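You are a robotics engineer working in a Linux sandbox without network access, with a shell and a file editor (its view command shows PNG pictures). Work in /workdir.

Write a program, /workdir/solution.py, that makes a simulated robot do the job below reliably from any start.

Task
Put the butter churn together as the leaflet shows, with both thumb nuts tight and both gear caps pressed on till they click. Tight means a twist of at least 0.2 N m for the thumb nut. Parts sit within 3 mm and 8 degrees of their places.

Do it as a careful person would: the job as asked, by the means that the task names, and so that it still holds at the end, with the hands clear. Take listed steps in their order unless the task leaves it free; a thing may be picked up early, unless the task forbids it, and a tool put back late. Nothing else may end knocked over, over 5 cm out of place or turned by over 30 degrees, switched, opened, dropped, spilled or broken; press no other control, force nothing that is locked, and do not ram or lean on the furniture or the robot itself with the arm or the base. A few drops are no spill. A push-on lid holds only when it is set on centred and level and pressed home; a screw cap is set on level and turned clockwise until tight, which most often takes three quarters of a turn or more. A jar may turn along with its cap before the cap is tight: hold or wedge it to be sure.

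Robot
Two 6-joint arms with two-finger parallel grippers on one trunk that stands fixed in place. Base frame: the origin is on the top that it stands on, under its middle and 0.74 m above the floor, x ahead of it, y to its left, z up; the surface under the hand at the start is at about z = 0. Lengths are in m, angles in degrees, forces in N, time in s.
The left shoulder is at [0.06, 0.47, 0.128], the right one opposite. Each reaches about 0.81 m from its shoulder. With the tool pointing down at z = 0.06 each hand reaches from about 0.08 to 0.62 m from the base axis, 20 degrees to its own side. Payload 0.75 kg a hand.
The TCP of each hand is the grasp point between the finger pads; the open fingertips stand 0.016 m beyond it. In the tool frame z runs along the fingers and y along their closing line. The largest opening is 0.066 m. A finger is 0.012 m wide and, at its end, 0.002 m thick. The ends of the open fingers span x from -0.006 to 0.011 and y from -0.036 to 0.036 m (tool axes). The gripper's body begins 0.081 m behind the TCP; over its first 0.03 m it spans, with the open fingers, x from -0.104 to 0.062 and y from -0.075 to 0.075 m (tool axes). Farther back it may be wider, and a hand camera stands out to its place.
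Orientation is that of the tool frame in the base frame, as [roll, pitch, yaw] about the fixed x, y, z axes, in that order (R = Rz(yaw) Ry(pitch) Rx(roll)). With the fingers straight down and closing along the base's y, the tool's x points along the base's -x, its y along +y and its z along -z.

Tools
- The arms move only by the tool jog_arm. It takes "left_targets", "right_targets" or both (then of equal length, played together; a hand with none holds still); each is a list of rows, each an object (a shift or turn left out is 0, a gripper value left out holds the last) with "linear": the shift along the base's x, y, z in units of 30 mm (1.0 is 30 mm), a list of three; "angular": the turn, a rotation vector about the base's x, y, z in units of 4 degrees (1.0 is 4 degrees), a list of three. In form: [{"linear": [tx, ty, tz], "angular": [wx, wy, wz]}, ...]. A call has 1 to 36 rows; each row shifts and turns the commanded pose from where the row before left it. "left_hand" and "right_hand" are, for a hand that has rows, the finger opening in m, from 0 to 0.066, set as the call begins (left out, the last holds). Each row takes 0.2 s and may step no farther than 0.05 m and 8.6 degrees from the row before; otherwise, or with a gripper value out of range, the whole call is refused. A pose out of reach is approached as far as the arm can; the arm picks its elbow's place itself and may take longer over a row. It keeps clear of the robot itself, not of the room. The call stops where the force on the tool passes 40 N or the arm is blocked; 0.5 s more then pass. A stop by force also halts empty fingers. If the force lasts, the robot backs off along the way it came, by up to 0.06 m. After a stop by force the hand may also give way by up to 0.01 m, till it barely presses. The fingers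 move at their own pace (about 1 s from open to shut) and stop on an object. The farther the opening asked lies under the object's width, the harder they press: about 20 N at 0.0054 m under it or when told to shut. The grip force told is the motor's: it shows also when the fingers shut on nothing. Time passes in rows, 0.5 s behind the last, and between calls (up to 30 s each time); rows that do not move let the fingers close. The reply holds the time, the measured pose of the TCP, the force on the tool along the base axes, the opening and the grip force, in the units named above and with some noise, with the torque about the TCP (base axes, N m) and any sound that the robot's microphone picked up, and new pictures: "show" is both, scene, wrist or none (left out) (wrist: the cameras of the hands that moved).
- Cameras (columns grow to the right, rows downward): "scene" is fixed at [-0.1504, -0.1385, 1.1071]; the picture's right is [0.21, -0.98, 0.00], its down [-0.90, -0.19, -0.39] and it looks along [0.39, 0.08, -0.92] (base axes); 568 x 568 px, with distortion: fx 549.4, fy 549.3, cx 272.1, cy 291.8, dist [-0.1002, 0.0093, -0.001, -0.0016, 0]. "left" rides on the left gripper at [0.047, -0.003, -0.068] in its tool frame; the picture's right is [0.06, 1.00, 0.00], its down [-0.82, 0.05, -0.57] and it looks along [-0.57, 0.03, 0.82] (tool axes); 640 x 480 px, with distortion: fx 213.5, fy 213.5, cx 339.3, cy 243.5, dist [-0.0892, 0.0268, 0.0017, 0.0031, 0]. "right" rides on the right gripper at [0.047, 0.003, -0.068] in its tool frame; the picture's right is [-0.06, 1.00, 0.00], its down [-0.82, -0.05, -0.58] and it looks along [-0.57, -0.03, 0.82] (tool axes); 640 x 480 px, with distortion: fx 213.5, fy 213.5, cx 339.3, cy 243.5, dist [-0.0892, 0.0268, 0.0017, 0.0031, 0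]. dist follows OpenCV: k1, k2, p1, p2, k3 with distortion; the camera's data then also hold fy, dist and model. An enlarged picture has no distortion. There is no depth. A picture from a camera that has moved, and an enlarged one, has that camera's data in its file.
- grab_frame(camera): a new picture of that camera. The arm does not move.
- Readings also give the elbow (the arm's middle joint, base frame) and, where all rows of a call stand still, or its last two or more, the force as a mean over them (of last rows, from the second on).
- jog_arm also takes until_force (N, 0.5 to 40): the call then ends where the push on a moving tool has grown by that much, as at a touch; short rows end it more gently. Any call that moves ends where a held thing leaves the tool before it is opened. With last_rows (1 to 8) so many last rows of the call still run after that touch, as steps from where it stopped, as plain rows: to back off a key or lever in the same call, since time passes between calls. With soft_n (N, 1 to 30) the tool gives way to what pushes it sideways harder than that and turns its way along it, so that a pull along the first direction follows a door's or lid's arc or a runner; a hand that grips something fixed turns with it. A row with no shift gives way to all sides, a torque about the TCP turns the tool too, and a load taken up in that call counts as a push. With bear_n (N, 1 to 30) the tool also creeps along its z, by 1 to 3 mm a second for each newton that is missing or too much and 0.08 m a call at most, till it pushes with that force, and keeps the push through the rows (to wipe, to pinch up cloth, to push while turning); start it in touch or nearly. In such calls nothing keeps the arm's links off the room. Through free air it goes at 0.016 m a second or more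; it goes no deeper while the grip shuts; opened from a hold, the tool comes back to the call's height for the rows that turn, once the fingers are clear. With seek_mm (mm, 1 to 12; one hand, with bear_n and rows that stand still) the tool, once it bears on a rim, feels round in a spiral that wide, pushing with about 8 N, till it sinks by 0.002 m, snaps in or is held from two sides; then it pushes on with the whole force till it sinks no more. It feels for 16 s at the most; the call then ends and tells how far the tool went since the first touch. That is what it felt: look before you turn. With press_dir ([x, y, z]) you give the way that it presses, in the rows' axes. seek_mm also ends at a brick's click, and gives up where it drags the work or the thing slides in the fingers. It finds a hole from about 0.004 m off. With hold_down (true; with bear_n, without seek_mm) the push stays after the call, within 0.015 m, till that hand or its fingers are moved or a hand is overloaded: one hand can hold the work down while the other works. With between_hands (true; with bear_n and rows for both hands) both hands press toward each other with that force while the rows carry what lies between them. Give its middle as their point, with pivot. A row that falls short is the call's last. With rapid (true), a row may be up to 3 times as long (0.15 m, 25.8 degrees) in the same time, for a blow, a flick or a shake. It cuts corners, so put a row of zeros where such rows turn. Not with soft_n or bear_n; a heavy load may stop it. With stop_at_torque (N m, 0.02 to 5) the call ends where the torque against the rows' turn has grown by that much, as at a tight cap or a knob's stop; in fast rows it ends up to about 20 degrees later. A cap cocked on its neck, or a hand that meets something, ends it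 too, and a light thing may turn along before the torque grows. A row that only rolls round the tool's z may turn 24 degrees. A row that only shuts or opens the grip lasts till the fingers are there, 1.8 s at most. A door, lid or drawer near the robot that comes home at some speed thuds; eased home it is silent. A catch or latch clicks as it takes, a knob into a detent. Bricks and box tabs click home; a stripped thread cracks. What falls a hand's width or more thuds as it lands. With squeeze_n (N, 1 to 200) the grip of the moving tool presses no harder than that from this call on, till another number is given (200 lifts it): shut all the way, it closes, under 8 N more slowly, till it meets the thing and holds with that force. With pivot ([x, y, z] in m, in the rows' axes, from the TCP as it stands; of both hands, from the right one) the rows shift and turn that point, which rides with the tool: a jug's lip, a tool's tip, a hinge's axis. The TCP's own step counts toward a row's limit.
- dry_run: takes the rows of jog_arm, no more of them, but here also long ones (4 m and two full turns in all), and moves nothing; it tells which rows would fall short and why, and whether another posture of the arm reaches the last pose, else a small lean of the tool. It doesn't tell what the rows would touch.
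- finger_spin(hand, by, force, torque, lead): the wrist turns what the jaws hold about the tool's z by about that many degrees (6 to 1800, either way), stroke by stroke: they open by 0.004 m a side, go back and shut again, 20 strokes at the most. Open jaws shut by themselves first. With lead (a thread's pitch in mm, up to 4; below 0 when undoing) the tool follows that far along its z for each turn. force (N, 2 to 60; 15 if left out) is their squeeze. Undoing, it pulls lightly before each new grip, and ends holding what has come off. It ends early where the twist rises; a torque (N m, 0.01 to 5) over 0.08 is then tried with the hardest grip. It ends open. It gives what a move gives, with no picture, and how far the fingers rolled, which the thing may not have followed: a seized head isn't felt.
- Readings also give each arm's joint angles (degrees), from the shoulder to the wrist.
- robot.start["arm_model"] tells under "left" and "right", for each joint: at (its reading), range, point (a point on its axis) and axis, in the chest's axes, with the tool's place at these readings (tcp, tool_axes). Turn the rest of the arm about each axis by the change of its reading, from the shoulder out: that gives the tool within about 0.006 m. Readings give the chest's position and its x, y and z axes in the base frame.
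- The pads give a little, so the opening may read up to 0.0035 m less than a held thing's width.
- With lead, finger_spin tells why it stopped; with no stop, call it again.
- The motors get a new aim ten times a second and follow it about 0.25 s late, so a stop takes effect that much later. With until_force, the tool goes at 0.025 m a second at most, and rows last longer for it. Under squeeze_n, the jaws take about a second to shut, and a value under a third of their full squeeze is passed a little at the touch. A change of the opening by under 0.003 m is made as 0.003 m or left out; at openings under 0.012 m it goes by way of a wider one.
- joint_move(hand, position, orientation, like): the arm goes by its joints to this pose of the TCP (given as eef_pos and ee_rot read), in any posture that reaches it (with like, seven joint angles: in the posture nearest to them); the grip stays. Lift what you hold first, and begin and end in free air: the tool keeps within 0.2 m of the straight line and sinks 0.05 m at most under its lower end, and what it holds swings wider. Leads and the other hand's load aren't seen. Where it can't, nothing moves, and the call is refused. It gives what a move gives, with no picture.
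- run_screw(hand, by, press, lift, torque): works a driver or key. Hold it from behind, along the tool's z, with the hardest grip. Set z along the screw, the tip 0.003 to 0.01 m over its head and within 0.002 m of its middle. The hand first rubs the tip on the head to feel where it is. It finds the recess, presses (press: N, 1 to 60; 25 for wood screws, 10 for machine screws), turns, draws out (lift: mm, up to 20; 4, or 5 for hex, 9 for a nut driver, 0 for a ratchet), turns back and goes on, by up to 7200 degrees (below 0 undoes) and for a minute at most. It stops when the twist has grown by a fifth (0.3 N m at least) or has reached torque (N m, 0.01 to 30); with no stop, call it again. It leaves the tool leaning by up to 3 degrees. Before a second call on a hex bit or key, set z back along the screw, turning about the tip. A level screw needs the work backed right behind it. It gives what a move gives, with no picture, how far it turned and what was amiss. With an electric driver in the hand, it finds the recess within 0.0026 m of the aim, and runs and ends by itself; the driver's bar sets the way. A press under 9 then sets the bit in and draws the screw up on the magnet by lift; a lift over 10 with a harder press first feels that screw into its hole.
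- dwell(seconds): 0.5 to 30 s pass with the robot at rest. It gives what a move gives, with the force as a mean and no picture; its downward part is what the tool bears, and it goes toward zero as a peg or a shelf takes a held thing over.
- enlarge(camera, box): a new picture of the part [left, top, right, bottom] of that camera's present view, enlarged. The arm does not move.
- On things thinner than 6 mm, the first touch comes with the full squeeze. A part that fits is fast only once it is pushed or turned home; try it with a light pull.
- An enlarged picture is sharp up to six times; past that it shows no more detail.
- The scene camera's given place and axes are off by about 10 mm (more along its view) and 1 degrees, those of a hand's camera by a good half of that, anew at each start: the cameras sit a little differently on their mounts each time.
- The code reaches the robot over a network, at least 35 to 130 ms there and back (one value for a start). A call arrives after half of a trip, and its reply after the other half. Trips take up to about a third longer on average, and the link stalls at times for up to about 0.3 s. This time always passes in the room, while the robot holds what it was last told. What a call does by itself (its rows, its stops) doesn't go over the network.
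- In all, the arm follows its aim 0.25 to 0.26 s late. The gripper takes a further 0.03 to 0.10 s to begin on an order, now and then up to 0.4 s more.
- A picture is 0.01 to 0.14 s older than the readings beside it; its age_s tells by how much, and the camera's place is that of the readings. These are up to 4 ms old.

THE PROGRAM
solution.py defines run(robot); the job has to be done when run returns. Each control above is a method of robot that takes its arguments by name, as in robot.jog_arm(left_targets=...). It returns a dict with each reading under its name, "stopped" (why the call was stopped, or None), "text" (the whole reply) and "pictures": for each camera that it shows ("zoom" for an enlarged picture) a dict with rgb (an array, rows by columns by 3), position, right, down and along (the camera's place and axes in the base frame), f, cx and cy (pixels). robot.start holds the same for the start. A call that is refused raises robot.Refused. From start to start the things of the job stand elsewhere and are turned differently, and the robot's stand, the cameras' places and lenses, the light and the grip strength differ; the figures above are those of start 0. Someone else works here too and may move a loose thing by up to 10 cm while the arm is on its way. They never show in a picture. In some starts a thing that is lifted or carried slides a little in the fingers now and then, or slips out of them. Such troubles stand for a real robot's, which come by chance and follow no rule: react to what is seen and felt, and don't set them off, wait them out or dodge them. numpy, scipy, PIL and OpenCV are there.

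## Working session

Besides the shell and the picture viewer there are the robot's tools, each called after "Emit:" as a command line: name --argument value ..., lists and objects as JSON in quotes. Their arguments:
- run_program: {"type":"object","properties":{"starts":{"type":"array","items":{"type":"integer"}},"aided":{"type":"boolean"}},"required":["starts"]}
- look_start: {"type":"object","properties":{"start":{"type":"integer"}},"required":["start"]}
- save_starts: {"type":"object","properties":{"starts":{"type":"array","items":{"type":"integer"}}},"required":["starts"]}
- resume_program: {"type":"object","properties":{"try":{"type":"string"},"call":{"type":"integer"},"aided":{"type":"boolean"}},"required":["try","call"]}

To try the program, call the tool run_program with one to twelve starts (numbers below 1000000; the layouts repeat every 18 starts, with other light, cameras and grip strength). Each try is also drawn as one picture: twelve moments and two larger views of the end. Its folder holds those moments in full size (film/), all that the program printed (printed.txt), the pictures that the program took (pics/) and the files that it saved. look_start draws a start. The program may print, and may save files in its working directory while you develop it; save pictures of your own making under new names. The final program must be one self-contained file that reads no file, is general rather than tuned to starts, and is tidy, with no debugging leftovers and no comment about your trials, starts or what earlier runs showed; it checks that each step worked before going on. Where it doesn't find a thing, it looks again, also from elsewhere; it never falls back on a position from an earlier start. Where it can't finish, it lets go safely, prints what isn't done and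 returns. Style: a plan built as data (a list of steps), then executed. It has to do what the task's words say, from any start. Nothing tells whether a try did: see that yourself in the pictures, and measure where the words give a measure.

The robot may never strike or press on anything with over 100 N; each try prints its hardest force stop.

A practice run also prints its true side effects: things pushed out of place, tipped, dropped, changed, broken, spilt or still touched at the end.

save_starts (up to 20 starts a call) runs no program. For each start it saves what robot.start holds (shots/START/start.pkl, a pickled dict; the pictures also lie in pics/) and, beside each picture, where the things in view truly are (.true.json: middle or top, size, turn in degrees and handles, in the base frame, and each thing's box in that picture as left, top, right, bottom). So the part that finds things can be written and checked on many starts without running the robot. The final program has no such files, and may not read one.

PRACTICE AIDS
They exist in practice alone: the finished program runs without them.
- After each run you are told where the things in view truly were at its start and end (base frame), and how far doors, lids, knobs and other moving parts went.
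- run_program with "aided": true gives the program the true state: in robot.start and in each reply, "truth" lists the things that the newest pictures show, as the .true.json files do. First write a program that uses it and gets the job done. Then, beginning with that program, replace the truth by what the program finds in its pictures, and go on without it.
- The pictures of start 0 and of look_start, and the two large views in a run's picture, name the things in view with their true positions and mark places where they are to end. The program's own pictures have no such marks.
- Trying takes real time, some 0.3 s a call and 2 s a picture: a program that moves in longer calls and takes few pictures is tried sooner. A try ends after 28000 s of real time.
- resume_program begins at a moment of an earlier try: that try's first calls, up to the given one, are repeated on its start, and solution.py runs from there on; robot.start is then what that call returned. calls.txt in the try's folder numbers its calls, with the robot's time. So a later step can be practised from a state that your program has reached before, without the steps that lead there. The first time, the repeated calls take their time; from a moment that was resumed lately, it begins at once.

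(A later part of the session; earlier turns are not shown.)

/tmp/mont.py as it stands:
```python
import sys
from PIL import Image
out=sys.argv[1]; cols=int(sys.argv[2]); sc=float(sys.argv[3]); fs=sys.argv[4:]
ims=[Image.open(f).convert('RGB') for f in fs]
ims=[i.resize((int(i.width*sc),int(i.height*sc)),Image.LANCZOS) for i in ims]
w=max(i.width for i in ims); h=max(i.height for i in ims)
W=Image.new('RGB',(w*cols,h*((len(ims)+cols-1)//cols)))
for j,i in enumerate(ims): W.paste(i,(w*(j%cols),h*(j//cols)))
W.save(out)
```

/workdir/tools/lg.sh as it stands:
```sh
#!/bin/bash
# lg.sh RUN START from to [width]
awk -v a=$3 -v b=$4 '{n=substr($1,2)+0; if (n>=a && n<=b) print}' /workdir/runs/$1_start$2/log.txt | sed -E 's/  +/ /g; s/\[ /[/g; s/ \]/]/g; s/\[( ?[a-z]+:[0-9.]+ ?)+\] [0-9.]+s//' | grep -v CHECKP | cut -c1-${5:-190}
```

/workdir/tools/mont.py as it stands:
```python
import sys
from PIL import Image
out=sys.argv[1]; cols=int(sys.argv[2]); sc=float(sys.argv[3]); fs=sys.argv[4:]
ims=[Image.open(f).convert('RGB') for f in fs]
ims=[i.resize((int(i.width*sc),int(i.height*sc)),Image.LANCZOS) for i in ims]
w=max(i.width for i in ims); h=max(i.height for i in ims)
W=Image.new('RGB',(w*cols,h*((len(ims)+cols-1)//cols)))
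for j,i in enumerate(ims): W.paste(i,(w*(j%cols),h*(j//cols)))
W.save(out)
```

View /tmp/m.png

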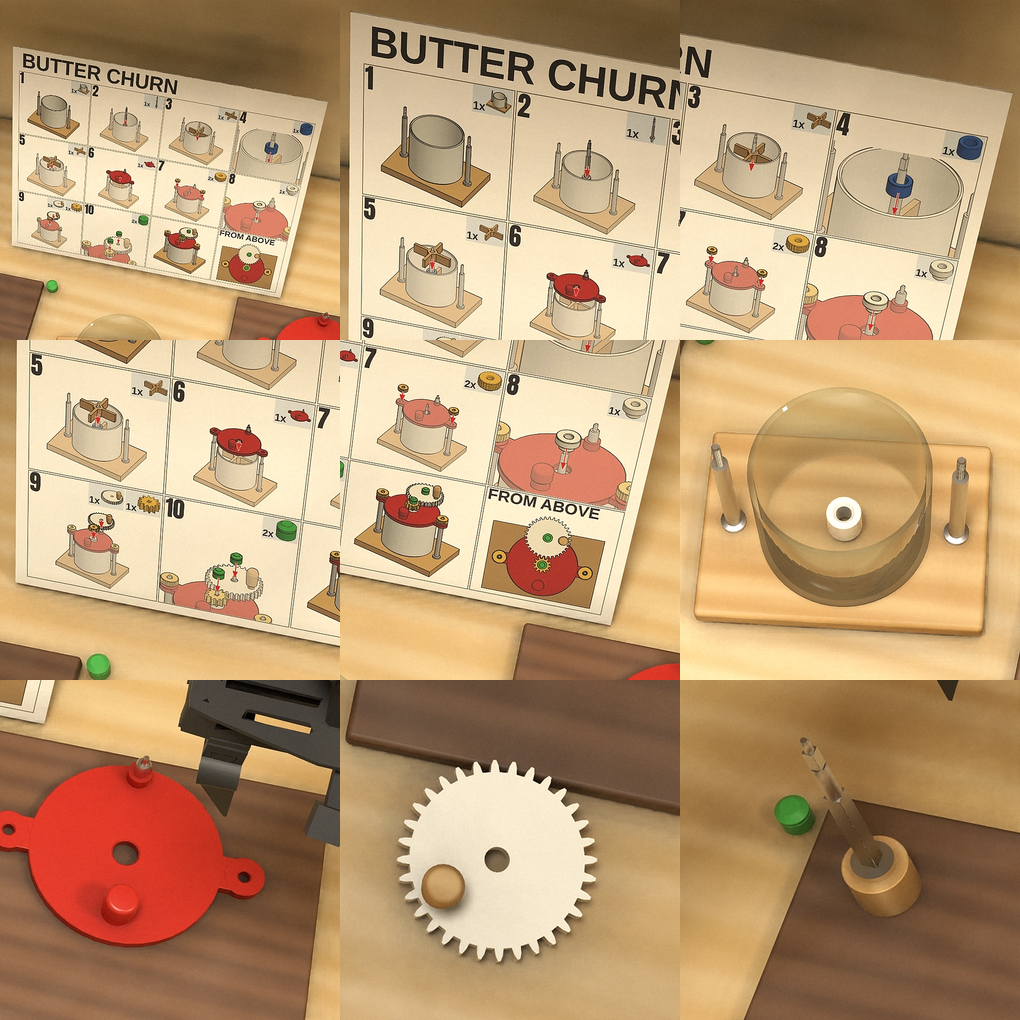

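```bash
cd /workdir; tools/lg.sh 026 14 520 575 220; echo; tools/lg.sh 026 7 255 330 230
```

```text
[522 618s] settle in 5: off [-0.8 0.5 -0.8] F [0.2 -0.8 0.3] rot [-0.2 0.4 0.3] open 38.8
[524 627s] stroke 332 asked 0.15 stopped False spin 166 F [0.2 0.3 0.] T [-0.01, -0.17, 0.06] open 24.8 33.1 TRUE [317. -161. 134.] foot 127 yaw 134 tilt 0
[527 632s] fit pinch_nut thumb nut s=0.07 n=93 d= [6.7 -10.2 -0.7 0.1 0. -0.6] at [331.8 -163.9 128.4] yaw 38 tilt 0.1
[527 632s] ## setback (tighten the left thumb nut): the thumb nut is not to be seen between the fingers
[529 635s] STEP 6 tighten the left thumb nut
[535 644s] fit churn churn s=0.08 n=729 d= [-15.8 -1.8 -0. 0. 0. 1.2] at [317.7 -221.5 -0.6] yaw -90 tilt 0.0
[535 644s] fit churn churn s=0.42 n=808 d= [-12.8 1.2 -1.3 0. -0. 0.5] at [324.9 -225.8 -1.9] yaw -110 tilt 0.1
[535 644s] fit fitted thumb nut s=0.68 n=184 d= [-0.3 -0.2 2.2 0.2 0.4 -0.3] at [351.8 -152.8 127.7] yaw 18 tilt 0.5
[535 644s] INSPECT thumb nut height 2.2 miss [-0.2 -0.3 2.2] TRUE [350. -154. 133.] foot 126 yaw -12 tilt 0 TRUE [354. -232. 72.] foot 0 yaw -88 tilt 0
[541 658s] approach 12.0 in 5: off [-0.5 -0.5 12.4] F [1.6 0.9 -0.3] rot [-0.1 0.3 0.4] open 38.8
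[546 662s] sink 1.0 True in 5: off [-0.5 -1.8 -1.] F [-0.9 -0.7 0.9] rot [-0.2 0.1 -0.1] open 38.8 behind 4.4
[549 665s] fit pinch_nut thumb nut s=0.75 n=98 d= [1.9 -0.5 0.2 -0. 0.1 -0.] at [353.7 -152.7 127.9] yaw 18 tilt 0.1
[554 669s] settle in 5: off [0.5 0.6 0.2] F [2. 2.2 0.3] rot [0.1 -0. 0.2] open 38.8
[556 676s] stroke 331 asked 0.15 stopped True spin 24 F [1.3 0.7 1.9] T [-0.21, 0.03, -0.23] open 24.8 32.5 TRUE [349. -153. 133.] foot 126 yaw 165 tilt 0
[559 680s] fit pinch_nut thumb nut s=0.74 n=97 d= [-1.2 0.4 -0.7 -0. 0.1 11.8] at [352.4 -152.8 127.2] yaw 30 tilt 0.1
[560 681s] settle in 1: off [0.3 0.3 0.6] F [0.2 -0.3 -0.7] rot [2. -0.2 0.3] open 38.8
[562 687s] stroke 36 asked 0.28 stopped True spin -147 F [0.4 0.7 -0.8] T [-0.03, -0.09, -0.09] open 24.8 32.9 TRUE [349. -153. 133.] foot 126 yaw 158 tilt 0
[565 689s] fit pinch_nut thumb nut s=0.73 n=97 d= [-0.1 0.1 0.1 0. 0.1 -7.2] at [352.3 -152.7 127.3] yaw 23 tilt 0.1
[566 691s] settle in 1: off [0.5 0.6 0.7] F [0.6 -0.2 -0.2] rot [1.9 -0.2 0.5] open 38.8
[568 697s] stroke 36 asked 0.28 stopped True spin -146 F [-0.1 -0.2 1.4] T [-0.09, -0.06, -0.08] open 24.8 33.0 TRUE [349. -153. 133.] foot 126 yaw 157 tilt 0
[569 700s] stroke 24 asked None stopped False spin -123 F [2.6 1.7 0.4] T [-0.1, 0.04, 0.12] open 25.2 33.6 TRUE [349. -153. 133.] foot 126 yaw 151 tilt 0

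[255 317s] approach 13.2 in 5: off [-0.2 -0.1 13.1] F [0.8 1.2 1.4] rot [-0.1 -0.3 0.3] open 40.0
[258 320s] sink -0.2 True in 3: off [-0.4 -0.9 -1.] F [-0.6 -0.4 1.] rot [0.1 0.1 -0.1] open 40.0 behind 0.2
[261 322s] load paddle s=0.76 n=111 d= [-0.2 -0.6 -0.1 0.3 -0.6 0.4] mid [281.3 197.5 23.5] yaw 1 tilt 1 open 23.0 grip 33.0 TRUE [276. 198. 23.] foot 12 yaw -90 tilt 0 
[264 326s] load paddle s=0.70 n=112 d= [-0. -0.2 0. -0.7 -0. -0.2] mid [156.1 33.1 62.] yaw -45 tilt 2 open 23.0 grip 33.1 TRUE [150. 35. 61.] foot 49 yaw -136 tilt 2 
[273 334s] approach 24.0 in 9: off [-0.8 -0.8 24.9] F [0.4 1. -1.5] rot [0.2 -0.2 0.2] open 23.0
[280 339s] sink 6.0 True in 7: off [0.9 -1.2 5.7] F [0.5 -1.3 0.6] rot [-0.4 0.1 0.1] open 23.0 behind 4.9
[282 340s] sink -8.0 False in 2: off [1.5 -0.5 1.] F [-0.2 0.3 4.3] rot [-0.1 -0.2 0.1] open 23.0 behind 5.1
[285 344s] WAY paddle [152. 36. 12.] right cost 7.4 jaws 40 pick az 90 slant 0 slack 20 | end az 44 slant 0 slack 31 at [315. -148. 86.] 0.2s
[290 359s] >> jog_arm None right hand out of reach, approached as far as the arm can: row 5 (row 5: the arm is stretched; short by 0.005 m and 0.0 degrees)
[292 361s] loose paddle s=0.55 n=238 d= [-3.9 0.5 -1.2 0.5 -0.5 1.4] mid [149. 38.7 9.9] yaw -44 tilt 1 TRUE [146. 41. 11.] foot 0 yaw -134 tilt 0 
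[292 361s] WAY paddle [149. 39. 10.] right cost 8.0 jaws 40 pick az 1 slant 1 slack 20 | end az 44 slant 0 slack 31 at [315. -148. 86.] 0.1s
[300 372s] approach 13.4 in 7: off [0.3 -0.2 13.6] F [-0.2 -0.8 -0.7] rot [0.1 -0.1 -0.] open 40.0
[304 376s] sink -0.2 True in 4: off [-0.2 0.5 -0.1] F [-0.6 -0.4 0.4] rot [0.1 0.2 0.3] open 40.0 behind 3.7
[306 378s] ## setback (slide the other paddle onto the shaft): the paddle is not in the fingers
```

```bash
cd /workdir; tools/lg.sh 026 16 630 975 200 | head -90
```

```text
[636 797s] fit churn churn s=0.52 n=872 d= [-1.7 -1.1 -0.9 -0. 0.1 -0.4] at [308. -44.3 -2.5] yaw -76 tilt 0.1
[636 797s] fit fitted thumb nut s=0.74 n=190 d= [-0.1 -0.1 0.9 0.6 -0.2 -1.2] at [289.1 31.1 125.9] yaw 44 tilt 0.7
[636 797s] INSPECT thumb nut height 0.9 miss [0. -0.2 0.9] TRUE [284. 31. 133.] foot 126 yaw -166 tilt 0 TRUE [303. -44. 72.] foot 0 yaw -76 tilt 0
[636 797s] ## done: tighten the left thumb nut
[636 797s] STEP 7 set the other thumb nut onto the right post
[640 797s] WAY thumb nut [209. -469. 8.] right cost 8.8 jaws 42 pick az 0 slant 4 slack 23 | end az 89 slant 0 slack 26 at [327. -120. 125.] 0.8s
[647 814s] loose thumb nut s=0.76 n=198 d= [1.1 1.4 0.1 1.4 -3.5 -3.6] mid [209.2 -467.6 7.3] yaw -3 tilt 0 TRUE [203. -468. 7.] foot 0 yaw -3 tilt 0 
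[723 814s] WAY thumb nut [209. -468. 7.] right cost 11.6 jaws 42 pick az -3 slant 10 slack 24 | end az 89 slant 10 slack 21 at [327. -120. 125.] 1.7s
[728 827s] approach 16.0 in 4: off [-0.2 0.5 16.8] F [-0.5 0. 1.1] rot [0. 0. -0.1] open 42.9
[731 830s] sink -0.2 True in 3: off [1. 0.4 -0.4] F [-0.2 0. 1.4] rot [-0.1 -0.1 -0.1] open 42.9 behind 0.5
[734 832s] load thumb nut s=0.70 n=103 d= [0.7 0.5 0.8 0. -0.9 -0.1] mid [209.8 -467.1 7.9] yaw -3 tilt 1 open 25.0 grip 26.8 TRUE [203. -468. 7.] foot 0 yaw -3 tilt 0 
[736 835s] >> jog_arm stopped in row 6 (right hand): the held thing left the tool; the commanded pose is now the measured one stopped in row 6 (right hand): the held thing left the tool; the commanded
[736 835s] ## setback (set the other thumb nut onto the right post): a part slipped out of the right hand
[768 871s] calib 0.86 [array([0.6, -0. , -0.3, -1.7, -0.5, 0.2]), array([0.4, 0.3, -0.4, -0.6, -1.2, 2.1])] 4s
[768 871s] fit find_stand churn s=0.46 n=1794 d= [-0.7 -1.2 -2. 0. 0. -0.2] at [306.7 -44.5 -2.] yaw -76 tilt 0.1
[768 871s] things stand [307. -45. 71.] | lid [307. -46. 139.] | pacer [307. -45. 78.] | shaft [307. -44. 89.] | addle [307. -44. 96.] | addle [307. -45. 59.] | b nut [288. 31. 133.] | wheel [249. -36
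[768 871s] STEP 7 set the other thumb nut onto the right post
[844 871s] WAY thumb nut [204. -473. 8.] right cost 15.6 jaws 42 pick az 1 slant 10 slack 24 | end az 89 slant 10 slack 22 at [325. -120. 125.] 1.8s
[851 906s] loose thumb nut s=0.80 n=172 d= [0.4 0.3 0.1 -1. 0.4 4.2] mid [204. -473.1 7.2] yaw 5 tilt 0 TRUE [198. -473. 7.] foot 0 yaw 5 tilt 0 
[932 906s] WAY thumb nut [204. -473. 7.] right cost 15.9 jaws 42 pick az 5 slant 10 slack 24 | end az 89 slant 10 slack 22 at [325. -120. 125.] 2.0s
[938 920s] approach 16.1 in 5: off [-1.2 0.2 15.4] F [-0.1 0.1 0.] rot [0. 0.5 -0.1] open 42.9
[941 923s] sink -0.2 True in 3: off [0.2 -0.5 -0.3] F [0.3 -0.7 1.2] rot [-0.1 -0.1 0.2] open 42.9 behind 0.9
[944 925s] load thumb nut s=0.74 n=104 d= [0.4 -0.3 0.7 -0.4 -1. 0.2] mid [204.2 -472.8 7.6] yaw 5 tilt 1 open 25.0 grip 26.5 TRUE [198. -473. 7.] foot 0 yaw 5 tilt 0 
[947 931s] load thumb nut s=0.73 n=104 d= [-0. 0. -0.1 0.1 0.1 -0.] mid [330.6 -122.3 175.1] yaw 88 tilt 1 open 25.0 grip 27.2 TRUE [326. -123. 174.] foot 167 yaw 88 tilt 1 
[951 935s] fit churn churn s=0.47 n=479 d= [-0.5 0.4 -0.9 0.1 0.1 0.2] at [307. -44. -2.9] yaw -76 tilt 0.1
[953 937s] load thumb nut s=0.70 n=104 d= [-0. -0. 0. -0.1 0.1 0.] mid [321.6 -123.6 181.8] yaw 88 tilt 0 open 25.0 grip 26.9 TRUE [317. -124. 181.] foot 174 yaw 88 tilt 1 
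[959 942s] approach 22.5 in 6: off [0.2 -0.1 22.8] F [1. 0.1 1.1] rot [-0. -0. 0.4] open 25.0
[964 946s] sink 14.5 True in 5: off [-0.2 0. 11.4] F [0.9 0.7 0.6] rot [-0. 0.1 -0.1] open 25.0 behind 0.0
[966 947s] sink -1.5 False in 2: off [0.2 -0.2 8.4] F [-0.3 0.6 9.6] rot [0.1 0.1 -0.3] open 25.0 behind 3.4
[974 955s] fit churn churn s=0.47 n=686 d= [0.5 -0.1 1.5 0. 0.1 -0.3] at [307.1 -44.5 -1.4] yaw -76 tilt 0.1
[974 955s] fit fitted thumb nut s=0.73 n=195 d= [0.1 -0.3 6.8 -0.2 -0. 0.2] at [325.9 -120.3 132.7] yaw 89 tilt 0.2
[974 955s] INSPECT thumb nut height 6.8 miss [0.3 0. 6.8] TRUE [321. -120. 139.] foot 132 yaw 89 tilt 0 TRUE [303. -44. 72.] foot 0 yaw -76 tilt 0
[974 955s] ## done: set the other thumb nut onto the right post
[974 955s] STEP 8 tighten the right thumb nut
```

```bash
cd /workdir; tools/lg.sh 026 7 306 380 330 | head -14; echo; grep -n "setback" runs/026_start15/log.txt | cut -c1-100; tools/lg.sh 026 15 255 370 330 | head -30
```

```text
[306 378s] ## setback (slide the other paddle onto the shaft): the paddle is not in the fingers
[338 418s] calib 0.83 [array([1.4, -0.3, -0.1, -2.6, -0.2, -1.4]), array([1.1, -0.2, 0.1, -2.3, -1.8, 0.4])] 4s
[338 418s] fit find_stand churn s=0.40 n=1706 d= [-38.2 -156.2 -0.6 0.3 0.1 7.] at [317.7 -148.1 -1.2] yaw -90 tilt 0.6
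[338 418s] things stand [317. -148. 71.] | pacer [318. -147. 78.] | shaft [317. -148. 91.] | addle [318. -148. 60.] | lid [464. -491. 34.] | wheel [288. -429. 35.] | r cap [487. -32. 7.] | r cap [488. -69. 8.] | gear [203. -598. 5.] | b nut [321. -273. 12.] | shing [373. 181. 22.] | b nut [192. -319. 5.] | addle [130. 101. 11.] 
[338 418s] STEP 3 slide the other paddle onto the shaft
[338 418s] WAY paddle [130. 101. 11.] right cost 9.7 jaws 40 pick az 92 slant 8 slack 13 | end az 45 slant 10 slack 36 at [316. -148. 86.] 0.2s
[343 451s] loose paddle s=0.59 n=329 d= [-0.1 0.2 -2.1 0.8 -2.3 -0.3] mid [129.9 100.9 9.3] yaw 47 tilt 1 TRUE [127. 103. 11.] foot 0 yaw -134 tilt 0 
[343 451s] WAY paddle [130. 101. 9.] right cost 9.5 jaws 40 pick az 92 slant 10 slack 15 | end az 45 slant 10 slack 36 at [316. -148. 86.] 0.2s
[359 465s] approach 13.3 in 15: off [-0.3 0.5 13.6] F [0. -2.8 0.6] rot [0.2 0. 0.] open 40.0
[363 468s] sink -0.2 True in 4: off [0.8 -0.2 -2.] F [-0.4 -1.4 -0.4] rot [0. -0.1 -0.2] open 40.0 behind 2.7
[366 471s] load paddle s=0.59 n=113 d= [2.2 -2.2 -0.3 0.7 0.6 -0.5] mid [129.7 96.1 9.9] yaw -44 tilt 1 open 23.2 grip 33.2 TRUE [127. 99. 11.] foot 0 yaw -134 tilt 0 
[369 476s] load paddle s=0.57 n=113 d= [0.1 0. -0. 0.3 -0.1 0.2] mid [318.9 -140.6 204.3] yaw -90 tilt 1 open 23.1 grip 33.0 TRUE [316. -140. 204.] foot 193 yaw 180 tilt 1 
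[373 479s] fit churn churn s=0.41 n=556 d= [1. -0.1 1.3 0.1 0. 0.2] at [317.6 -149.1 0.1] yaw -90 tilt 0.2
[373 479s] fit fitted shaft s=0.53 n=137 d= [-0.1 0.3 -0.8 -0.1 -0.7 -0.5] at [318.4 -148.1 26.1] yaw -0 tilt 1.2

32:[130 178s] ## setback (slide a paddle onto the shaft): the paddle sits askew in the fingers
86:[307 394s] ## setback (slide the other paddle onto the shaft): the paddle is not in the fingers
253:[841 1185s] ## setback (slide the bushing into the lid): a part slipped out of the left hand
263:[893 1298s] ## setback (slide the bushing into the lid): the bushing is not in the fingers
298:[1040 1513s] ## setback (set the small gear onto the shaft): a part slipped out of the right han
403:[1448 1986s] ## setback (set the other gear cap onto the axle): the gear cap is not on its seat
[256 326s] approach 88.0 in 12: off [0.1 0.1 88.9] F [-0.1 0.7 0.6] rot [-0.1 0.2 0.2] open 22.9
[261 330s] sink 80.0 True in 5: off [-0.3 -0.6 77.6] F [1.4 -1.1 0.8] rot [0.1 0.1 -0.1] open 22.9 behind 0.0
[281 345s] sink 12.0 True in 20: off [-0.5 -0.5 11.4] F [0.4 -0.7 1.1] rot [0. 0.1 -0.1] open 22.9 behind 2.1
[289 354s] fit churn churn s=0.44 n=1037 d= [0.1 0.2 -0.1 0.1 0. -0.4] at [270.4 -54.9 0.4] yaw -85 tilt 0.1
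[289 354s] fit fitted spacer s=0.75 n=225 d= [-0.1 0.5 0.5 0.2 -0.2 -1.5] at [270.8 -54.7 73.3] yaw -72 tilt 0.3
[289 354s] INSPECT spacer height 0.5 miss [0.5 0.3 0.5] TRUE [274. -56. 79.] foot 72 yaw -42 tilt 0 TRUE [274. -56. 72.] foot 0 yaw -85 tilt 0
[289 354s] ## done: slide the spacer onto the shaft
[289 354s] STEP 3 slide the other paddle onto the shaft
[289 354s] WAY paddle [120. -92. 55.] right cost 8.6 jaws 40 pick az 90 slant 17 slack 29 | end az 49 slant 0 slack 23 at [270. -55. 87.] 0.2s
[295 370s] loose paddle s=0.47 n=344 d= [12. -10.7 -41.1 -17.1 -2.2 76.5] mid [120.4 -91.8 11.] yaw 32 tilt 1 TRUE [124. -89. 11.] foot 0 yaw -59 tilt 0 
[295 370s] WAY paddle [120. -92. 11.] right cost 9.0 jaws 40 pick az 77 slant 11 slack 28 | end az 49 slant 10 slack 29 at [270. -55. 87.] 0.2s
[302 389s] approach 13.5 in 6: off [0. 0.1 14.3] F [-1.1 0.1 0.2] rot [0.2 0.1 -0.] open 40.0
[305 391s] sink -0.2 True in 3: off [-0.1 -0.2 -0.5] F [0.4 0.1 1.4] rot [-0. 0.2 0.1] open 40.0 behind 1.3
[307 394s] ## setback (slide the other paddle onto the shaft): the paddle is not in the fingers
[339 432s] calib 0.82 [array([0. , -0.3, 0.3, 0.6, 1.4, 0.]), array([1.5, -0.1, 0.2, -3.8, 0.2, 0.6])] 4s
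[339 432s] fit find_stand churn s=0.41 n=1768 d= [83.8 -74.3 -1.9 0.1 0.1 -0.1] at [269.9 -57.1 -2.] yaw -85 tilt 0.3
[339 432s] things stand [270. -57. 70.] | pacer [270. -57. 78.] | shaft [270. -57. 89.] | addle [270. -57. 59.] | lid [403. -381. 33.] | wheel [208. -501. 22.] | r cap [384. 239. 20.] | r cap [377. 78. 10.] | gear [288. -240. 19.] | shing [257. 100. 18.] | b nut [259. -331. 19.] | b nut [394. -208. 20.] | addle [116. -23. 8.] 19
[339 432s] STEP 3 slide the other paddle onto the shaft
[340 432s] WAY paddle [116. -23. 8.] none 1.1s
[345 470s] loose paddle s=0.51 n=313 d= [-1.2 -0.9 -0.3 0.9 -0.2 0.4] mid [115.4 -24.4 11.1] yaw 34 tilt 1 TRUE [120. -22. 11.] foot 0 yaw -56 tilt 0 
[346 470s] WAY paddle [115. -24. 11.] right cost 31.4 jaws 40 pick az 79 slant 1 slack 30 | end az 49 slant 0 slack 24 at [270. -58. 84.] 1.1s
[357 498s] approach 13.4 in 10: off [-0.1 0. 14.7] F [0. -0.6 0.4] rot [0.4 -0.1 -0.1] open 40.6
[360 501s] sink -0.2 True in 3: off [-0.3 0.3 -0.] F [0.7 0.5 1.] rot [-0.1 0.1 0.2] open 40.6 behind 1.4
[363 503s] load paddle s=0.49 n=114 d= [-0.4 0.2 0.1 1. -0.8 -0.] mid [114.9 -24.9 10.8] yaw 34 tilt 1 open 22.9 grip 32.5 TRUE [119. -22. 11.] foot 0 yaw -56 tilt 0 
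[366 508s] load paddle s=0.55 n=114 d= [-0.1 0. -0. 0.2 0.5 0.2] mid [267.8 -49.7 204.8] yaw 5 tilt 1 open 22.9 grip 33.6 TRUE [273. -48. 204.] foot 192 yaw -86 tilt 1 
[370 512s] fit churn churn s=0.41 n=474 d= [0.3 -1. 0.4 0.1 -0. -0.4] at [268.9 -57.5 -1.6] yaw -85 tilt 0.1
[370 512s] fit fitted shaft s=0.51 n=257 d= [-0.3 0.3 0.3 0.2 0.3 1.8] at [269.8 -57.3 25.2] yaw -85 tilt 0.6
```

```bash
cd /workdir; cat src/20_view.py; cat tools/pairs.py
```

```text
# ---------------------------------------------------------------- pictures and fitting

@dataclass(eq=False)
class Image:
    rgb: np.ndarray

    @lru_cache(maxsize=8)
    def blurred(self, sigma):
        return cv2.GaussianBlur(self.rgb.astype(np.float32), (0, 0), sigma)

    @lru_cache(maxsize=3)
    def edge_layers(self, pitch):
        """For eight directions: how clearly the thinned image has an edge across it nearby."""
        image = self.blurred(0.8 * pitch)[::pitch, ::pitch]
        level = np.linalg.norm(image, axis=2) + 40
        du, dv = (cv2.Sobel(image, cv2.CV_32F, *order, scale=0.25) for order in ((1, 0), (0, 1)))
        uu, vv, uv = (np.sum(a * b, 2) / level ** 2 for a, b in ((du, du), (dv, dv), (du, dv)))
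        power = uu + vv
        clarity = power / (power + 0.06 ** 2)
        layers = (clarity * ((c * c * uu + 2 * c * s * uv + s * s * vv) / (power + 1e-9)) ** 4
                  for c, s in polar(1, np.arange(8) * 22.5).astype(np.float32))
        return [cv2.GaussianBlur(layer, (0, 0), 0.8) - 0.5 * cv2.blur(layer, (15, 15)) for layer in layers]


class View:
    """One picture with its lens; `frame` is the camera's pose."""

    def __init__(self, picture, frame=None):
        self.image = Image(picture["rgb"])
        self.height, self.width = picture["rgb"].shape[:2]
        self.focal = np.array([picture["f"], picture.get("fy", picture["f"])])
        self.centre = np.array([picture["cx"], picture["cy"]])
        self.distortion = np.array(picture.get("dist", np.zeros(5)), float)
        axes = np.c_[picture["right"], picture["down"], picture["along"]]
        self.frame = frame if frame is not None else pose(
            np.array(picture["position"]) * 1000, Rotation.from_matrix(axes).as_matrix())
        self.free = np.ones((self.height, self.width), np.uint8)
        self.screens = []

    def cover(self, hulls, frame):
        """Marks what those solids hide."""
        for hull in hulls:
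            corners = apply(frame, hull.corners)
            points = (corners[:, None] + np.linspace(0, 1, 12)[:, None, None, None] * (corners - corners[:, None])).reshape(-1, 3)
            pixels = self.project(points[unit(points - self.eye) @ self.frame[:3, 2] > 0.35])
            outline = cv2.convexHull(np.clip(pixels, -3000, 3000).astype(np.int32))
            cv2.fillConvexPoly(self.free, outline, 0)
            cv2.polylines(self.free, [outline], True, 0, 5)

    @property
    def eye(self):
        return self.frame[:3, 3]

    def shifted(self, way):
        result = copy(self)
        result.frame = pose(way) @ self.frame
        return result

    def project(self, points):
        local = (np.asarray(points, float) - self.eye) @ self.frame[:3, :3]
        x, y = np.moveaxis(local[..., :2] / np.maximum(local[..., 2:], 1e-3), -1, 0)
        if self.distortion.any():
            k1, k2, p1, p2, k3 = self.distortion
            square = np.minimum(x * x + y * y, 8.0)
            gain = 1 + square * (k1 + square * (k2 + square * k3))
            x, y = (x * gain + 2 * p1 * x * y + p2 * (square + 2 * x * x),
                    y * gain + 2 * p2 * x * y + p1 * (square + 2 * y * y))
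        return np.stack([x, y], -1) * self.focal + self.centre

    def rays(self, pixels):
        flat = ((np.asarray(pixels, float) - self.centre) / self.focal).reshape(-1, 1, 2)
        if self.distortion.any():
            flat = cv2.undistortPointsIter(flat, np.eye(3), self.distortion, None, None, (3, 30, 1e-7))
        return unit(np.c_[flat[:, 0], np.ones(len(flat))]) @ self.frame[:3, :3].T

    def on_level(self, pixel, height):
        ray = self.rays(pixel)[0]
        return self.eye + ray * (height - self.eye[2]) / ray[2]

    def shows(self, points):
        pixels = self.project(points).round()
        inside = np.all((pixels > 3) & (pixels < np.array([self.width, self.height]) - 4), -1)
        inside &= unit(points - self.eye) @ self.frame[:3, 2] > 0.4
        columns, rows = (pixels * inside[:, None]).astype(int).T
        return inside & (self.free[rows, columns] > 0)

    def colours(self, pixels, sigma=1.0):
        grid = np.asarray(pixels, np.float32)
        found = cv2.remap(self.image.blurred(sigma), grid.reshape(len(grid), -1, 2), None, cv2.INTER_LINEAR,
                          borderMode=cv2.BORDER_REPLICATE)
        return found.reshape(grid.shape[:-1] + (3,))

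    def scale(self, point):
        """Pixels for each mm at that point."""
        ray = unit(point - self.eye)
        return np.linalg.norm(self.project(point + unit(np.cross(ray, self.frame[:3, 1]))) - self.project(point))


class Trace:
    """The model's edges in one view, and the picture's edges that lie beside them."""

    def __init__(self, view, shape, place, screens=(), limit=500):
        self.view = view
        points, tangents, outward, weight, contour = shape.outline(apply(inverse(place), view.eye))
        world = apply(place, points)
        keep = np.flatnonzero(view.shows(world))
        for screen, frame in (*view.screens, *screens):
            back = inverse(frame)
            keep = keep[~screen.hides(apply(back, world[keep]), apply(back, view.eye))]
        if len(keep) > limit:
            keep = keep[np.linspace(0, len(keep) - 1, limit).astype(int)]
        self.points, self.weight, self.contour = points[keep], weight[keep], contour[keep]
        self.pixels = view.project(world[keep])
        self.along = unit(view.project(apply(place, self.points + 0.1 * tangents[keep])) - self.pixels)
        self.normals = self.along[:, ::-1] * [1, -1]
        out = view.project(apply(place, self.points + 0.1 * outward[keep])) - self.pixels
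        self.normals *= np.where(np.sum(out * self.normals, 1) < 0, -1, 1)[:, None]
        self.offsets = self.strength = None

    def search(self, reach):
        """Finds the steps in colour across each edge, up to `reach` pixels to both sides."""
        pitch = max(1, int(reach / 7))
        stations = np.arange(-int(reach / pitch) - 2, int(reach / pitch) + 3) * pitch
        line = self.pixels[:, None] + stations[:, None] * self.normals[:, None]
        sigma = 0.8 * min(pitch, 3)
        profile = sum(self.view.colours(line + k * pitch * self.along[:, None], sigma) for k in (-1.5, 0, 1.5)) / 3
        slope = np.linalg.norm(profile[:, 2:] - profile[:, :-2], axis=2)
        before, here, after = slope[:, :-2], slope[:, 1:-1], slope[:, 2:]
        peak = (here > before) & (here >= after)
        self.offsets = stations[2:-2] + pitch * peak * (after - before) / (2 * (2 * here - before - after) + 1e-6)
        contrast = here / (np.linalg.norm(profile[:, 2:-2], axis=2) + 40)
        self.strength = peak * contrast ** 2 / (contrast ** 2 + 0.05 ** 2) * (0.75 + 0.25 * np.minimum(contrast / 0.3, 1))
        return self

    def pulls(self, place, width):
        """For each sample: how far the picture's edge lies off it, and how surely."""
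        drift = np.sum((self.view.project(apply(place, self.points)) - self.pixels) * self.normals, 1)
        gaps = self.offsets - drift[:, None]
        votes = self.strength * np.exp(-0.5 * (gaps / width) ** 2)
        total = votes.sum(1)
        return np.sum(votes * gaps, 1) / (total + 1e-9), total / (total + 0.15), votes.max(1)

    def jacobian(self, place):
        base = self.view.project(apply(place, self.points))
        slopes = np.stack([np.sum((self.view.project(apply(place, self.points + 0.01 * axis)) - base)
                                  * self.normals, 1) * 100 for axis in (X, Y, Z)], 1)
        return np.c_[slopes, np.cross(self.points, slopes)]


@dataclass
class Fit:
    place: np.ndarray
    score: float
    count: float
    information: np.ndarray


def firmness(across, along, tilt, spin):
    """The information matrix of a guess that is good to so many mm and degrees (own axes)."""
    return np.diag(np.r_[across, across, along, np.radians([tilt, tilt, spin])] ** -2.0)


def fit(views, shape, place, prior, reaches=(14, 7, 4, 3), screens=(), anchor=None):
    """Moves the shape till its edges lie on those of the pictures."""
    anchor = place if anchor is None else anchor
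    score, count, information = 0.0, 0.0, np.zeros((6, 6))
    for reach in reaches:
        traces = [Trace(view, shape, place, screens) for view in views]
        traces = [trace.search(reach) for trace in traces if len(trace.points)]
        if not traces:
            return Fit(place, 0.0, 0.0, np.zeros((6, 6)))
        slopes = np.vstack([trace.jacobian(place) for trace in traces])
        weight = np.concatenate([trace.weight for trace in traces])
        for width in reach * np.array([0.5, 0.45, 0.4, 0.35, 0.3]):
            gaps, trust, best = np.hstack([trace.pulls(place, width) for trace in traces])
            weighted = slopes.T * weight * trust / (4 * width ** 2)
            information = weighted @ slopes
            step = np.linalg.solve(information + prior, weighted @ gaps + prior @ difference(place, anchor))
            place = moved(place, step)
        count = weight.sum()
        score = weight @ best / count
    return Fit(place, score, count, information)


def slide(view, shape, place, reach, screens=(), keep=1):
    """Tries the shape at all shifts across the line of sight, up to `reach` mm; gives the best
    places, each with its score."""
    trace = Trace(view, shape, place, screens, limit=160)
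    if len(trace.points) < 8:
        return []
    middle = apply(place, trace.points.mean(0))
    scale = view.scale(middle)
    pitch = int(np.clip(round(np.ptp(trace.pixels, axis=0).max() / 60), 1, 4))
    span = int(min(reach * scale, 250) / pitch) + 1
    layers = view.image.edge_layers(pitch)
    total = np.zeros((2 * span + 1, 2 * span + 1), np.float32)
    kinds = np.round(np.arctan2(trace.normals[:, 1], trace.normals[:, 0]) / np.pi * len(layers)).astype(int)
    for (u, v), kind, weight in zip(np.round(trace.pixels / pitch).astype(int), kinds, trace.weight):
        top, left = max(span - v, 0), max(span - u, 0)
        patch = layers[kind % len(layers)][v - span + top:v + span + 1, u - span + left:u + span + 1]
        total[top:top + patch.shape[0], left:left + patch.shape[1]] += weight * patch
    total /= trace.weight.sum()
    rows, columns = np.nonzero(total == cv2.dilate(total, np.ones((7, 7))))
    found = []
    for i in np.argsort(-total[rows, columns])[:keep]:
        ray = view.rays(view.project(middle) + (np.array([columns[i], rows[i]]) - span) * pitch)[0]
        offset = view.eye + ray * np.linalg.norm(middle - view.eye) - middle
        found.append((float(total[rows[i], columns[i]]), pose(offset) @ place))
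    return found
exec(open('/workdir/tools/plans.py').read().split("if __name__")[0])
import re
def loadview(f):
    d=pickle.load(open(f,'rb')); p=d['pic']; rgb=cv2.imdecode(p['png'],1)
    v=View(dict(rgb=rgb,f=p['f'],fy=p['fy'],cx=p['cx'],cy=p['cy'],dist=p['dist'],right=X,down=Y,along=Z),d['frame']); v.tool=d['tool']
    v.screens=[(g,v.tool) for g in fingers(round(d['opening']))] if d['tool'] is not None else []
    v.places=d['places']; v.file=f; return v
def groups(pattern):
    out={}
    for f in sorted(glob.glob(pattern)):
        run=f.split('/')[-3]; n,call,tag=os.path.basename(f)[:-4].split('_',2); out.setdefault((run,int(call),tag),[]).append(f)
    return out
def kind_of(tag): return KINDS[tag.split('-',1)[1].replace('-',' ')]
def logline(run,call,word):
    return next((l for l in open(f'/workdir/runs/{run}/log.txt') if l.startswith(f'[{call} ') and word in l),'')
def truth_from(line):
    m=re.search(r'TRUE \[([^\]]*)\] foot (\S+) yaw (\S+) tilt (\S+)',line)
    return m and (np.array(m[1].split(),float),float(m[2]),float(m[3]),float(m[4]))
class U(pickle.Unpickler):
    def persistent_load(s,k): return R() if k=='R' else KINDS[k[1:]] if k[0]=='K' else SEATS[int(k[1:])] if k[0]=='S' else globals()[k[1:]]
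def loadsurvey(run,n): return U(open(f"/workdir/runs/{run}/survey{n}.pkl","rb")).load()
```

```bash
cd /workdir; grep -h "fit churn" runs/026_*/log.txt | sed -E 's/.*s=([0-9.]+).*/\1/' | sort -n | uniq -c | head -30; grep -h -B1 -A0 "fit churn" runs/026_*/log.txt | awk '/fit churn/{ if (prev==$1) print; prev=$1 }' | cut -c1-170; for s in 1 2 3 4 7 14 15 16; do grep -E "bear|STEP 1[35]" -B1 runs/026_start$s/log.txt | grep -E "sink|bear" | sed -E 's/  +/ /g' | cut -c1-110; done
```

```text
      1 0.08
      1 0.30
      2 0.31
      5 0.32
      1 0.33
      1 0.34
      4 0.35
      3 0.36
      5 0.37
      4 0.38
      6 0.39
      4 0.40
      7 0.41
     17 0.42
     14 0.43
     14 0.44
      7 0.45
     16 0.46
     15 0.47
     14 0.48
     10 0.49
     13 0.50
      8 0.51
     11 0.52
     14 0.53
      9 0.54
      5 0.55
     10 0.56
      9 0.57
     12 0.58
[531 644s]   fit churn churn s=0.34 n=308 d= [-0.1 -0.5 -0.2  0.  -0.  20.4] at [323.6 -54.1  -0.9] yaw -86 tilt 0.0
[535 644s]   fit churn churn s=0.42 n=808 d= [-12.8   1.2  -1.3   0.   -0.    0.5] at [ 324.9 -225.8   -1.9] yaw -110 tilt 0.1
[576 706s]   fit churn churn s=0.53 n=833 d= [-14.4  25.6  -0.2  -0.   -0.   42.3] at [ 354.2 -231.4   -2. ] yaw -88 tilt 0.0
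[408 545s]   fit churn churn s=0.35 n=989 d= [-0.4  1.   1.   0.1  0.  20.5] at [270.  -57.4  -0.7] yaw -85 tilt 0.1
[692 944s]   fit churn churn s=0.32 n=484 d= [ 3.9 -1.1 -1.5  0.   0.  20.2] at [268.9 -54.9  -1.1] yaw -85 tilt 0.0
[724 844s]   fit churn churn s=0.32 n=279 d= [-0.6  0.5 -0.9  0.   0.  20. ] at [ 327.9 -139.3   -1.3] yaw -89 tilt 0.0
[413 512s]   fit churn churn s=0.38 n=1027 d= [-0.5 -1.4 -0.6  0.1  0.  19.4] at [ 316.5 -148.2   -0.5] yaw -91 tilt 0.1
[961 1270s]   fit churn churn s=0.37 n=517 d= [-0.  -0.5  0.2  0.   0.  19.6] at [ 312.7 -151.4   -0.8] yaw -92 tilt 0.0
[1045 1346s]   fit churn churn s=0.33 n=579 d= [-0.9  0.4 -0.9  0.   0.  19.6] at [ 313.  -151.3   -1.6] yaw -89 tilt 0.0
[1192 1512s]   fit churn churn s=0.30 n=1063 d= [-0.5  0.5 -0.5 -0.   0.1 19.6] at [ 313.5 -151.3   -2.3] yaw -90 tilt 0.1
[33 40s] STEP 0 stand the shaft in the jar's bearing
[103 143s] ## done: stand the shaft in the jar's bearing
[1589 1960s] bear 13 [327.7 -50. 179.1] F [-0.9 -1.1 14.2]
[1685 2087s] bear 13 [380.9 -50.5 181. ] F [-3.5 -2.3 14.4]
[33 39s] STEP 0 stand the shaft in the jar's bearing
[100 132s] ## done: stand the shaft in the jar's bearing
[1066 1257s] bear 13 [327.5 -42.4 178.1] F [ 0.4 0.6 14.2]
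[1150 1380s] sink -7.0 False in 5: off [ 1.6 -1.2 1.6] F [-0.2 -0.5 7.2] rot [ 0.2 -0.4 -0.4] open 0.0 behind 
[1151 1384s] bear 13 [381.2 -39.9 179.7] F [-2.4 -3.7 14.4]
[1152 1388s] bear 18 [382.1 -39.2 179.6] F [-4.4 -5.6 19.8]
[33 41s] STEP 0 stand the shaft in the jar's bearing
[114 160s] ## done: stand the shaft in the jar's bearing
[997 1289s] sink -7.0 False in 3: off [ 0.7 -3.1 1.4] F [ 1.1 -1. 8.6] rot [-0.9 -0.5 0.1] open 0.0 behind 6.2
[998 1293s] bear 13 [316.9 -10.6 181.2] F [-0.2 1.6 14.2]
[999 1296s] bear 18 [316.9 -10.8 181.1] F [-2.4 3.8 19.9]
[1080 1412s] sink -7.0 False in 4: off [ 0.5 -0.5 1.3] F [ 1.2 -3.3 5.5] rot [-0.5 -0.1 0.1] open 0.0 behind 6
[1081 1416s] bear 13 [373.3 -13.8 181.3] F [-2. 3. 13.1]
[1082 1420s] bear 18 [373.7 -13.7 181.3] F [-3.5 6.3 20.3]
[33 40s] STEP 0 stand the shaft in the jar's bearing
[122 159s] ## done: stand the shaft in the jar's bearing
[1142 1398s] sink -7.0 False in 4: off [-0.4 1.5 0.1] F [ 1.8 1.5 12.6] rot [ 1.1 -0.5 0.1] open 0.0 behind 5.
[1143 1402s] bear 13 [ 328. -136.7 179.4] F [-0.1 0.5 14.8]
[1144 1406s] bear 18 [ 328.2 -136.5 179.5] F [-0.4 0.2 20.1]
[1311 1605s] sink -7.0 False in 4: off [ 1.2 -1.2 0.7] F [-0.4 -0.7 9.3] rot [ 0.2 -0.4 -0. ] open 0.0 behind 
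[1312 1609s] bear 13 [ 382.6 -142.4 180.2] F [-2.5 -3. 15.1]
[1313 1612s] bear 18 [ 382.5 -142.3 180.5] F [-3.9 -4.6 19. ]
[33 39s] STEP 0 stand the shaft in the jar's bearing
[96 132s] ## done: stand the shaft in the jar's bearing
[1182 1502s] bear 13 [ 317.3 -146.5 178.6] F [-0.2 0.6 15.1]
[1256 1593s] sink -7.0 False in 2: off [0.4 0.7 0.8] F [-0.5 0. 8.3] rot [0.3 0.2 0.1] open 0.0 behind 3.2
[1257 1596s] bear 13 [ 373.2 -147. 178.7] F [-1.5 -0.1 14. ]
[1258 1600s] bear 18 [ 373.1 -147.2 178.8] F [-2.9 -1.9 19.2]
[33 38s] STEP 0 stand the shaft in the jar's bearing
[98 142s] ## done: stand the shaft in the jar's bearing
[982 1286s] sink -7.0 False in 2: off [1.4 1. 0.7] F [0.6 0.3 7.8] rot [ 0.2 -0.4 0.1] open 0.0 behind 4.4
[983 1290s] bear 13 [ 355.3 -233.1 178.9] F [-1.3 -1.5 14.4]
[984 1293s] bear 18 [ 355.4 -233.2 179. ] F [-2.6 -2.5 19.9]
[1065 1391s] sink -7.0 False in 3: off [ 1.6 -0.1 0.4] F [0.6 1.1 8. ] rot [ 0.3 -0.6 -0.1] open 0.0 behind 6.
[1066 1394s] bear 13 [ 411.4 -235.9 179.2] F [-0.9 -1.1 14.5]
[1067 1398s] bear 18 [ 411.2 -236. 179.2] F [-0.4 -2.1 19.2]
[33 39s] STEP 0 stand the shaft in the jar's bearing
[110 144s] ## done: stand the shaft in the jar's bearing
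[1524 2102s] bear 13 [326.4 -51.9 180.4] F [-2.9 -1.8 14. ]
[33 39s] STEP 0 stand the shaft in the jar's bearing
[98 132s] ## done: stand the shaft in the jar's bearing
[1469 1603s] bear 13 [307.5 -52.9 178.7] F [-0.6 -1.7 13.2]
[1576 1729s] bear 13 [358.3 -44.1 180.5] F [-0.4 -2.2 13.3]
```

```bash
cd /workdir; for s in 1 2 3 4 7 14 15 16; do echo -n "$s: "; grep -h "fit churn" runs/026_start$s/log.txt | sed -E 's/^\[([0-9]+).*s=0.([0-9]+).*/\2/' | tr '\n' ' '; echo; done; ls runs/026_start7/dbg/*_1192_churn*.jpg runs/026_start7/dbg/*_1045_churn*.jpg runs/026_start4/dbg/*_724_churn*.jpg runs/026_start15/dbg/*_692_churn*.jpg; python3 tools/mont.py /tmp/m.png 3 0.75 $(ls runs/026_start7/dbg/*_1192_churn*.jpg | head -3) $(ls runs/026_start7/dbg/*_1045_churn*.jpg | head -2) $(ls runs/026_start4/dbg/*_724_churn*.jpg | head -2) $(ls runs/026_start15/dbg/*_692_churn*.jpg | head -2)
```

```text
1: 58 54 53 48 50 52 50 46 47 40 61 35 34 48 49 46 39 46 44 49 43 54 50 58 53 58 52 56 42 43 56 52 47 
2: 57 50 50 43 46 43 44 48 51 44 65 37 50 51 52 42 48 57 46 46 61 51 56 61 54 49 58 49 40 53 58 60 
3: 58 51 53 58 46 47 44 53 45 47 56 47 54 56 45 39 41 44 42 42 50 42 57 53 60 55 58 52 62 57 
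4: 59 56 56 53 43 43 47 54 42 46 63 42 53 50 31 32 48 46 55 49 57 45 58 55 57 46 48 47 56 65 
7: 52 53 44 54 44 43 39 41 36 38 41 53 45 48 42 40 44 41 45 32 37 47 32 33 46 56 49 36 31 30 36 41 44 
14: 57 52 51 52 46 40 43 48 43 44 56 43 51 08 42 35 53 44 42 38 42 47 47 46 48 58 45 42 41 43 37 39 
15: 58 55 53 51 46 50 44 41 35 35 48 51 42 42 50 47 32 32 37 39 50 52 54 39 52 42 60 54 48 53 60 43 44 47 
16: 58 57 55 47 48 45 43 46 42 38 63 38 53 46 52 47 47 54 43 37 42 48 50 49 61 60 49 48 57 44 50 49 60 49 
runs/026_start15/dbg/121_692_churn-churn.jpg
runs/026_start15/dbg/122_692_churn-churn.jpg
runs/026_start15/dbg/123_692_churn-churn.jpg
runs/026_start15/dbg/124_692_churn-churn.jpg
runs/026_start4/dbg/107_724_churn-churn.jpg
runs/026_start4/dbg/108_724_churn-churn.jpg
runs/026_start4/dbg/109_724_churn-churn.jpg
runs/026_start4/dbg/110_724_churn-churn.jpg
runs/026_start7/dbg/173_1045_churn-churn.jpg
runs/026_start7/dbg/174_1045_churn-churn.jpg
runs/026_start7/dbg/175_1045_churn-churn.jpg
runs/026_start7/dbg/176_1045_churn-churn.jpg
runs/026_start7/dbg/177_1045_churn-churn.jpg
runs/026_start7/dbg/178_1045_churn-churn.jpg
runs/026_start7/dbg/209_1192_churn-churn.jpg
runs/026_start7/dbg/210_1192_churn-churn.jpg
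runs/026_start7/dbg/211_1192_churn-churn.jpg
runs/026_start7/dbg/212_1192_churn-churn.jpg
runs/026_start7/dbg/213_1192_churn-churn.jpg
runs/026_start7/dbg/214_1192_churn-churn.jpg
```

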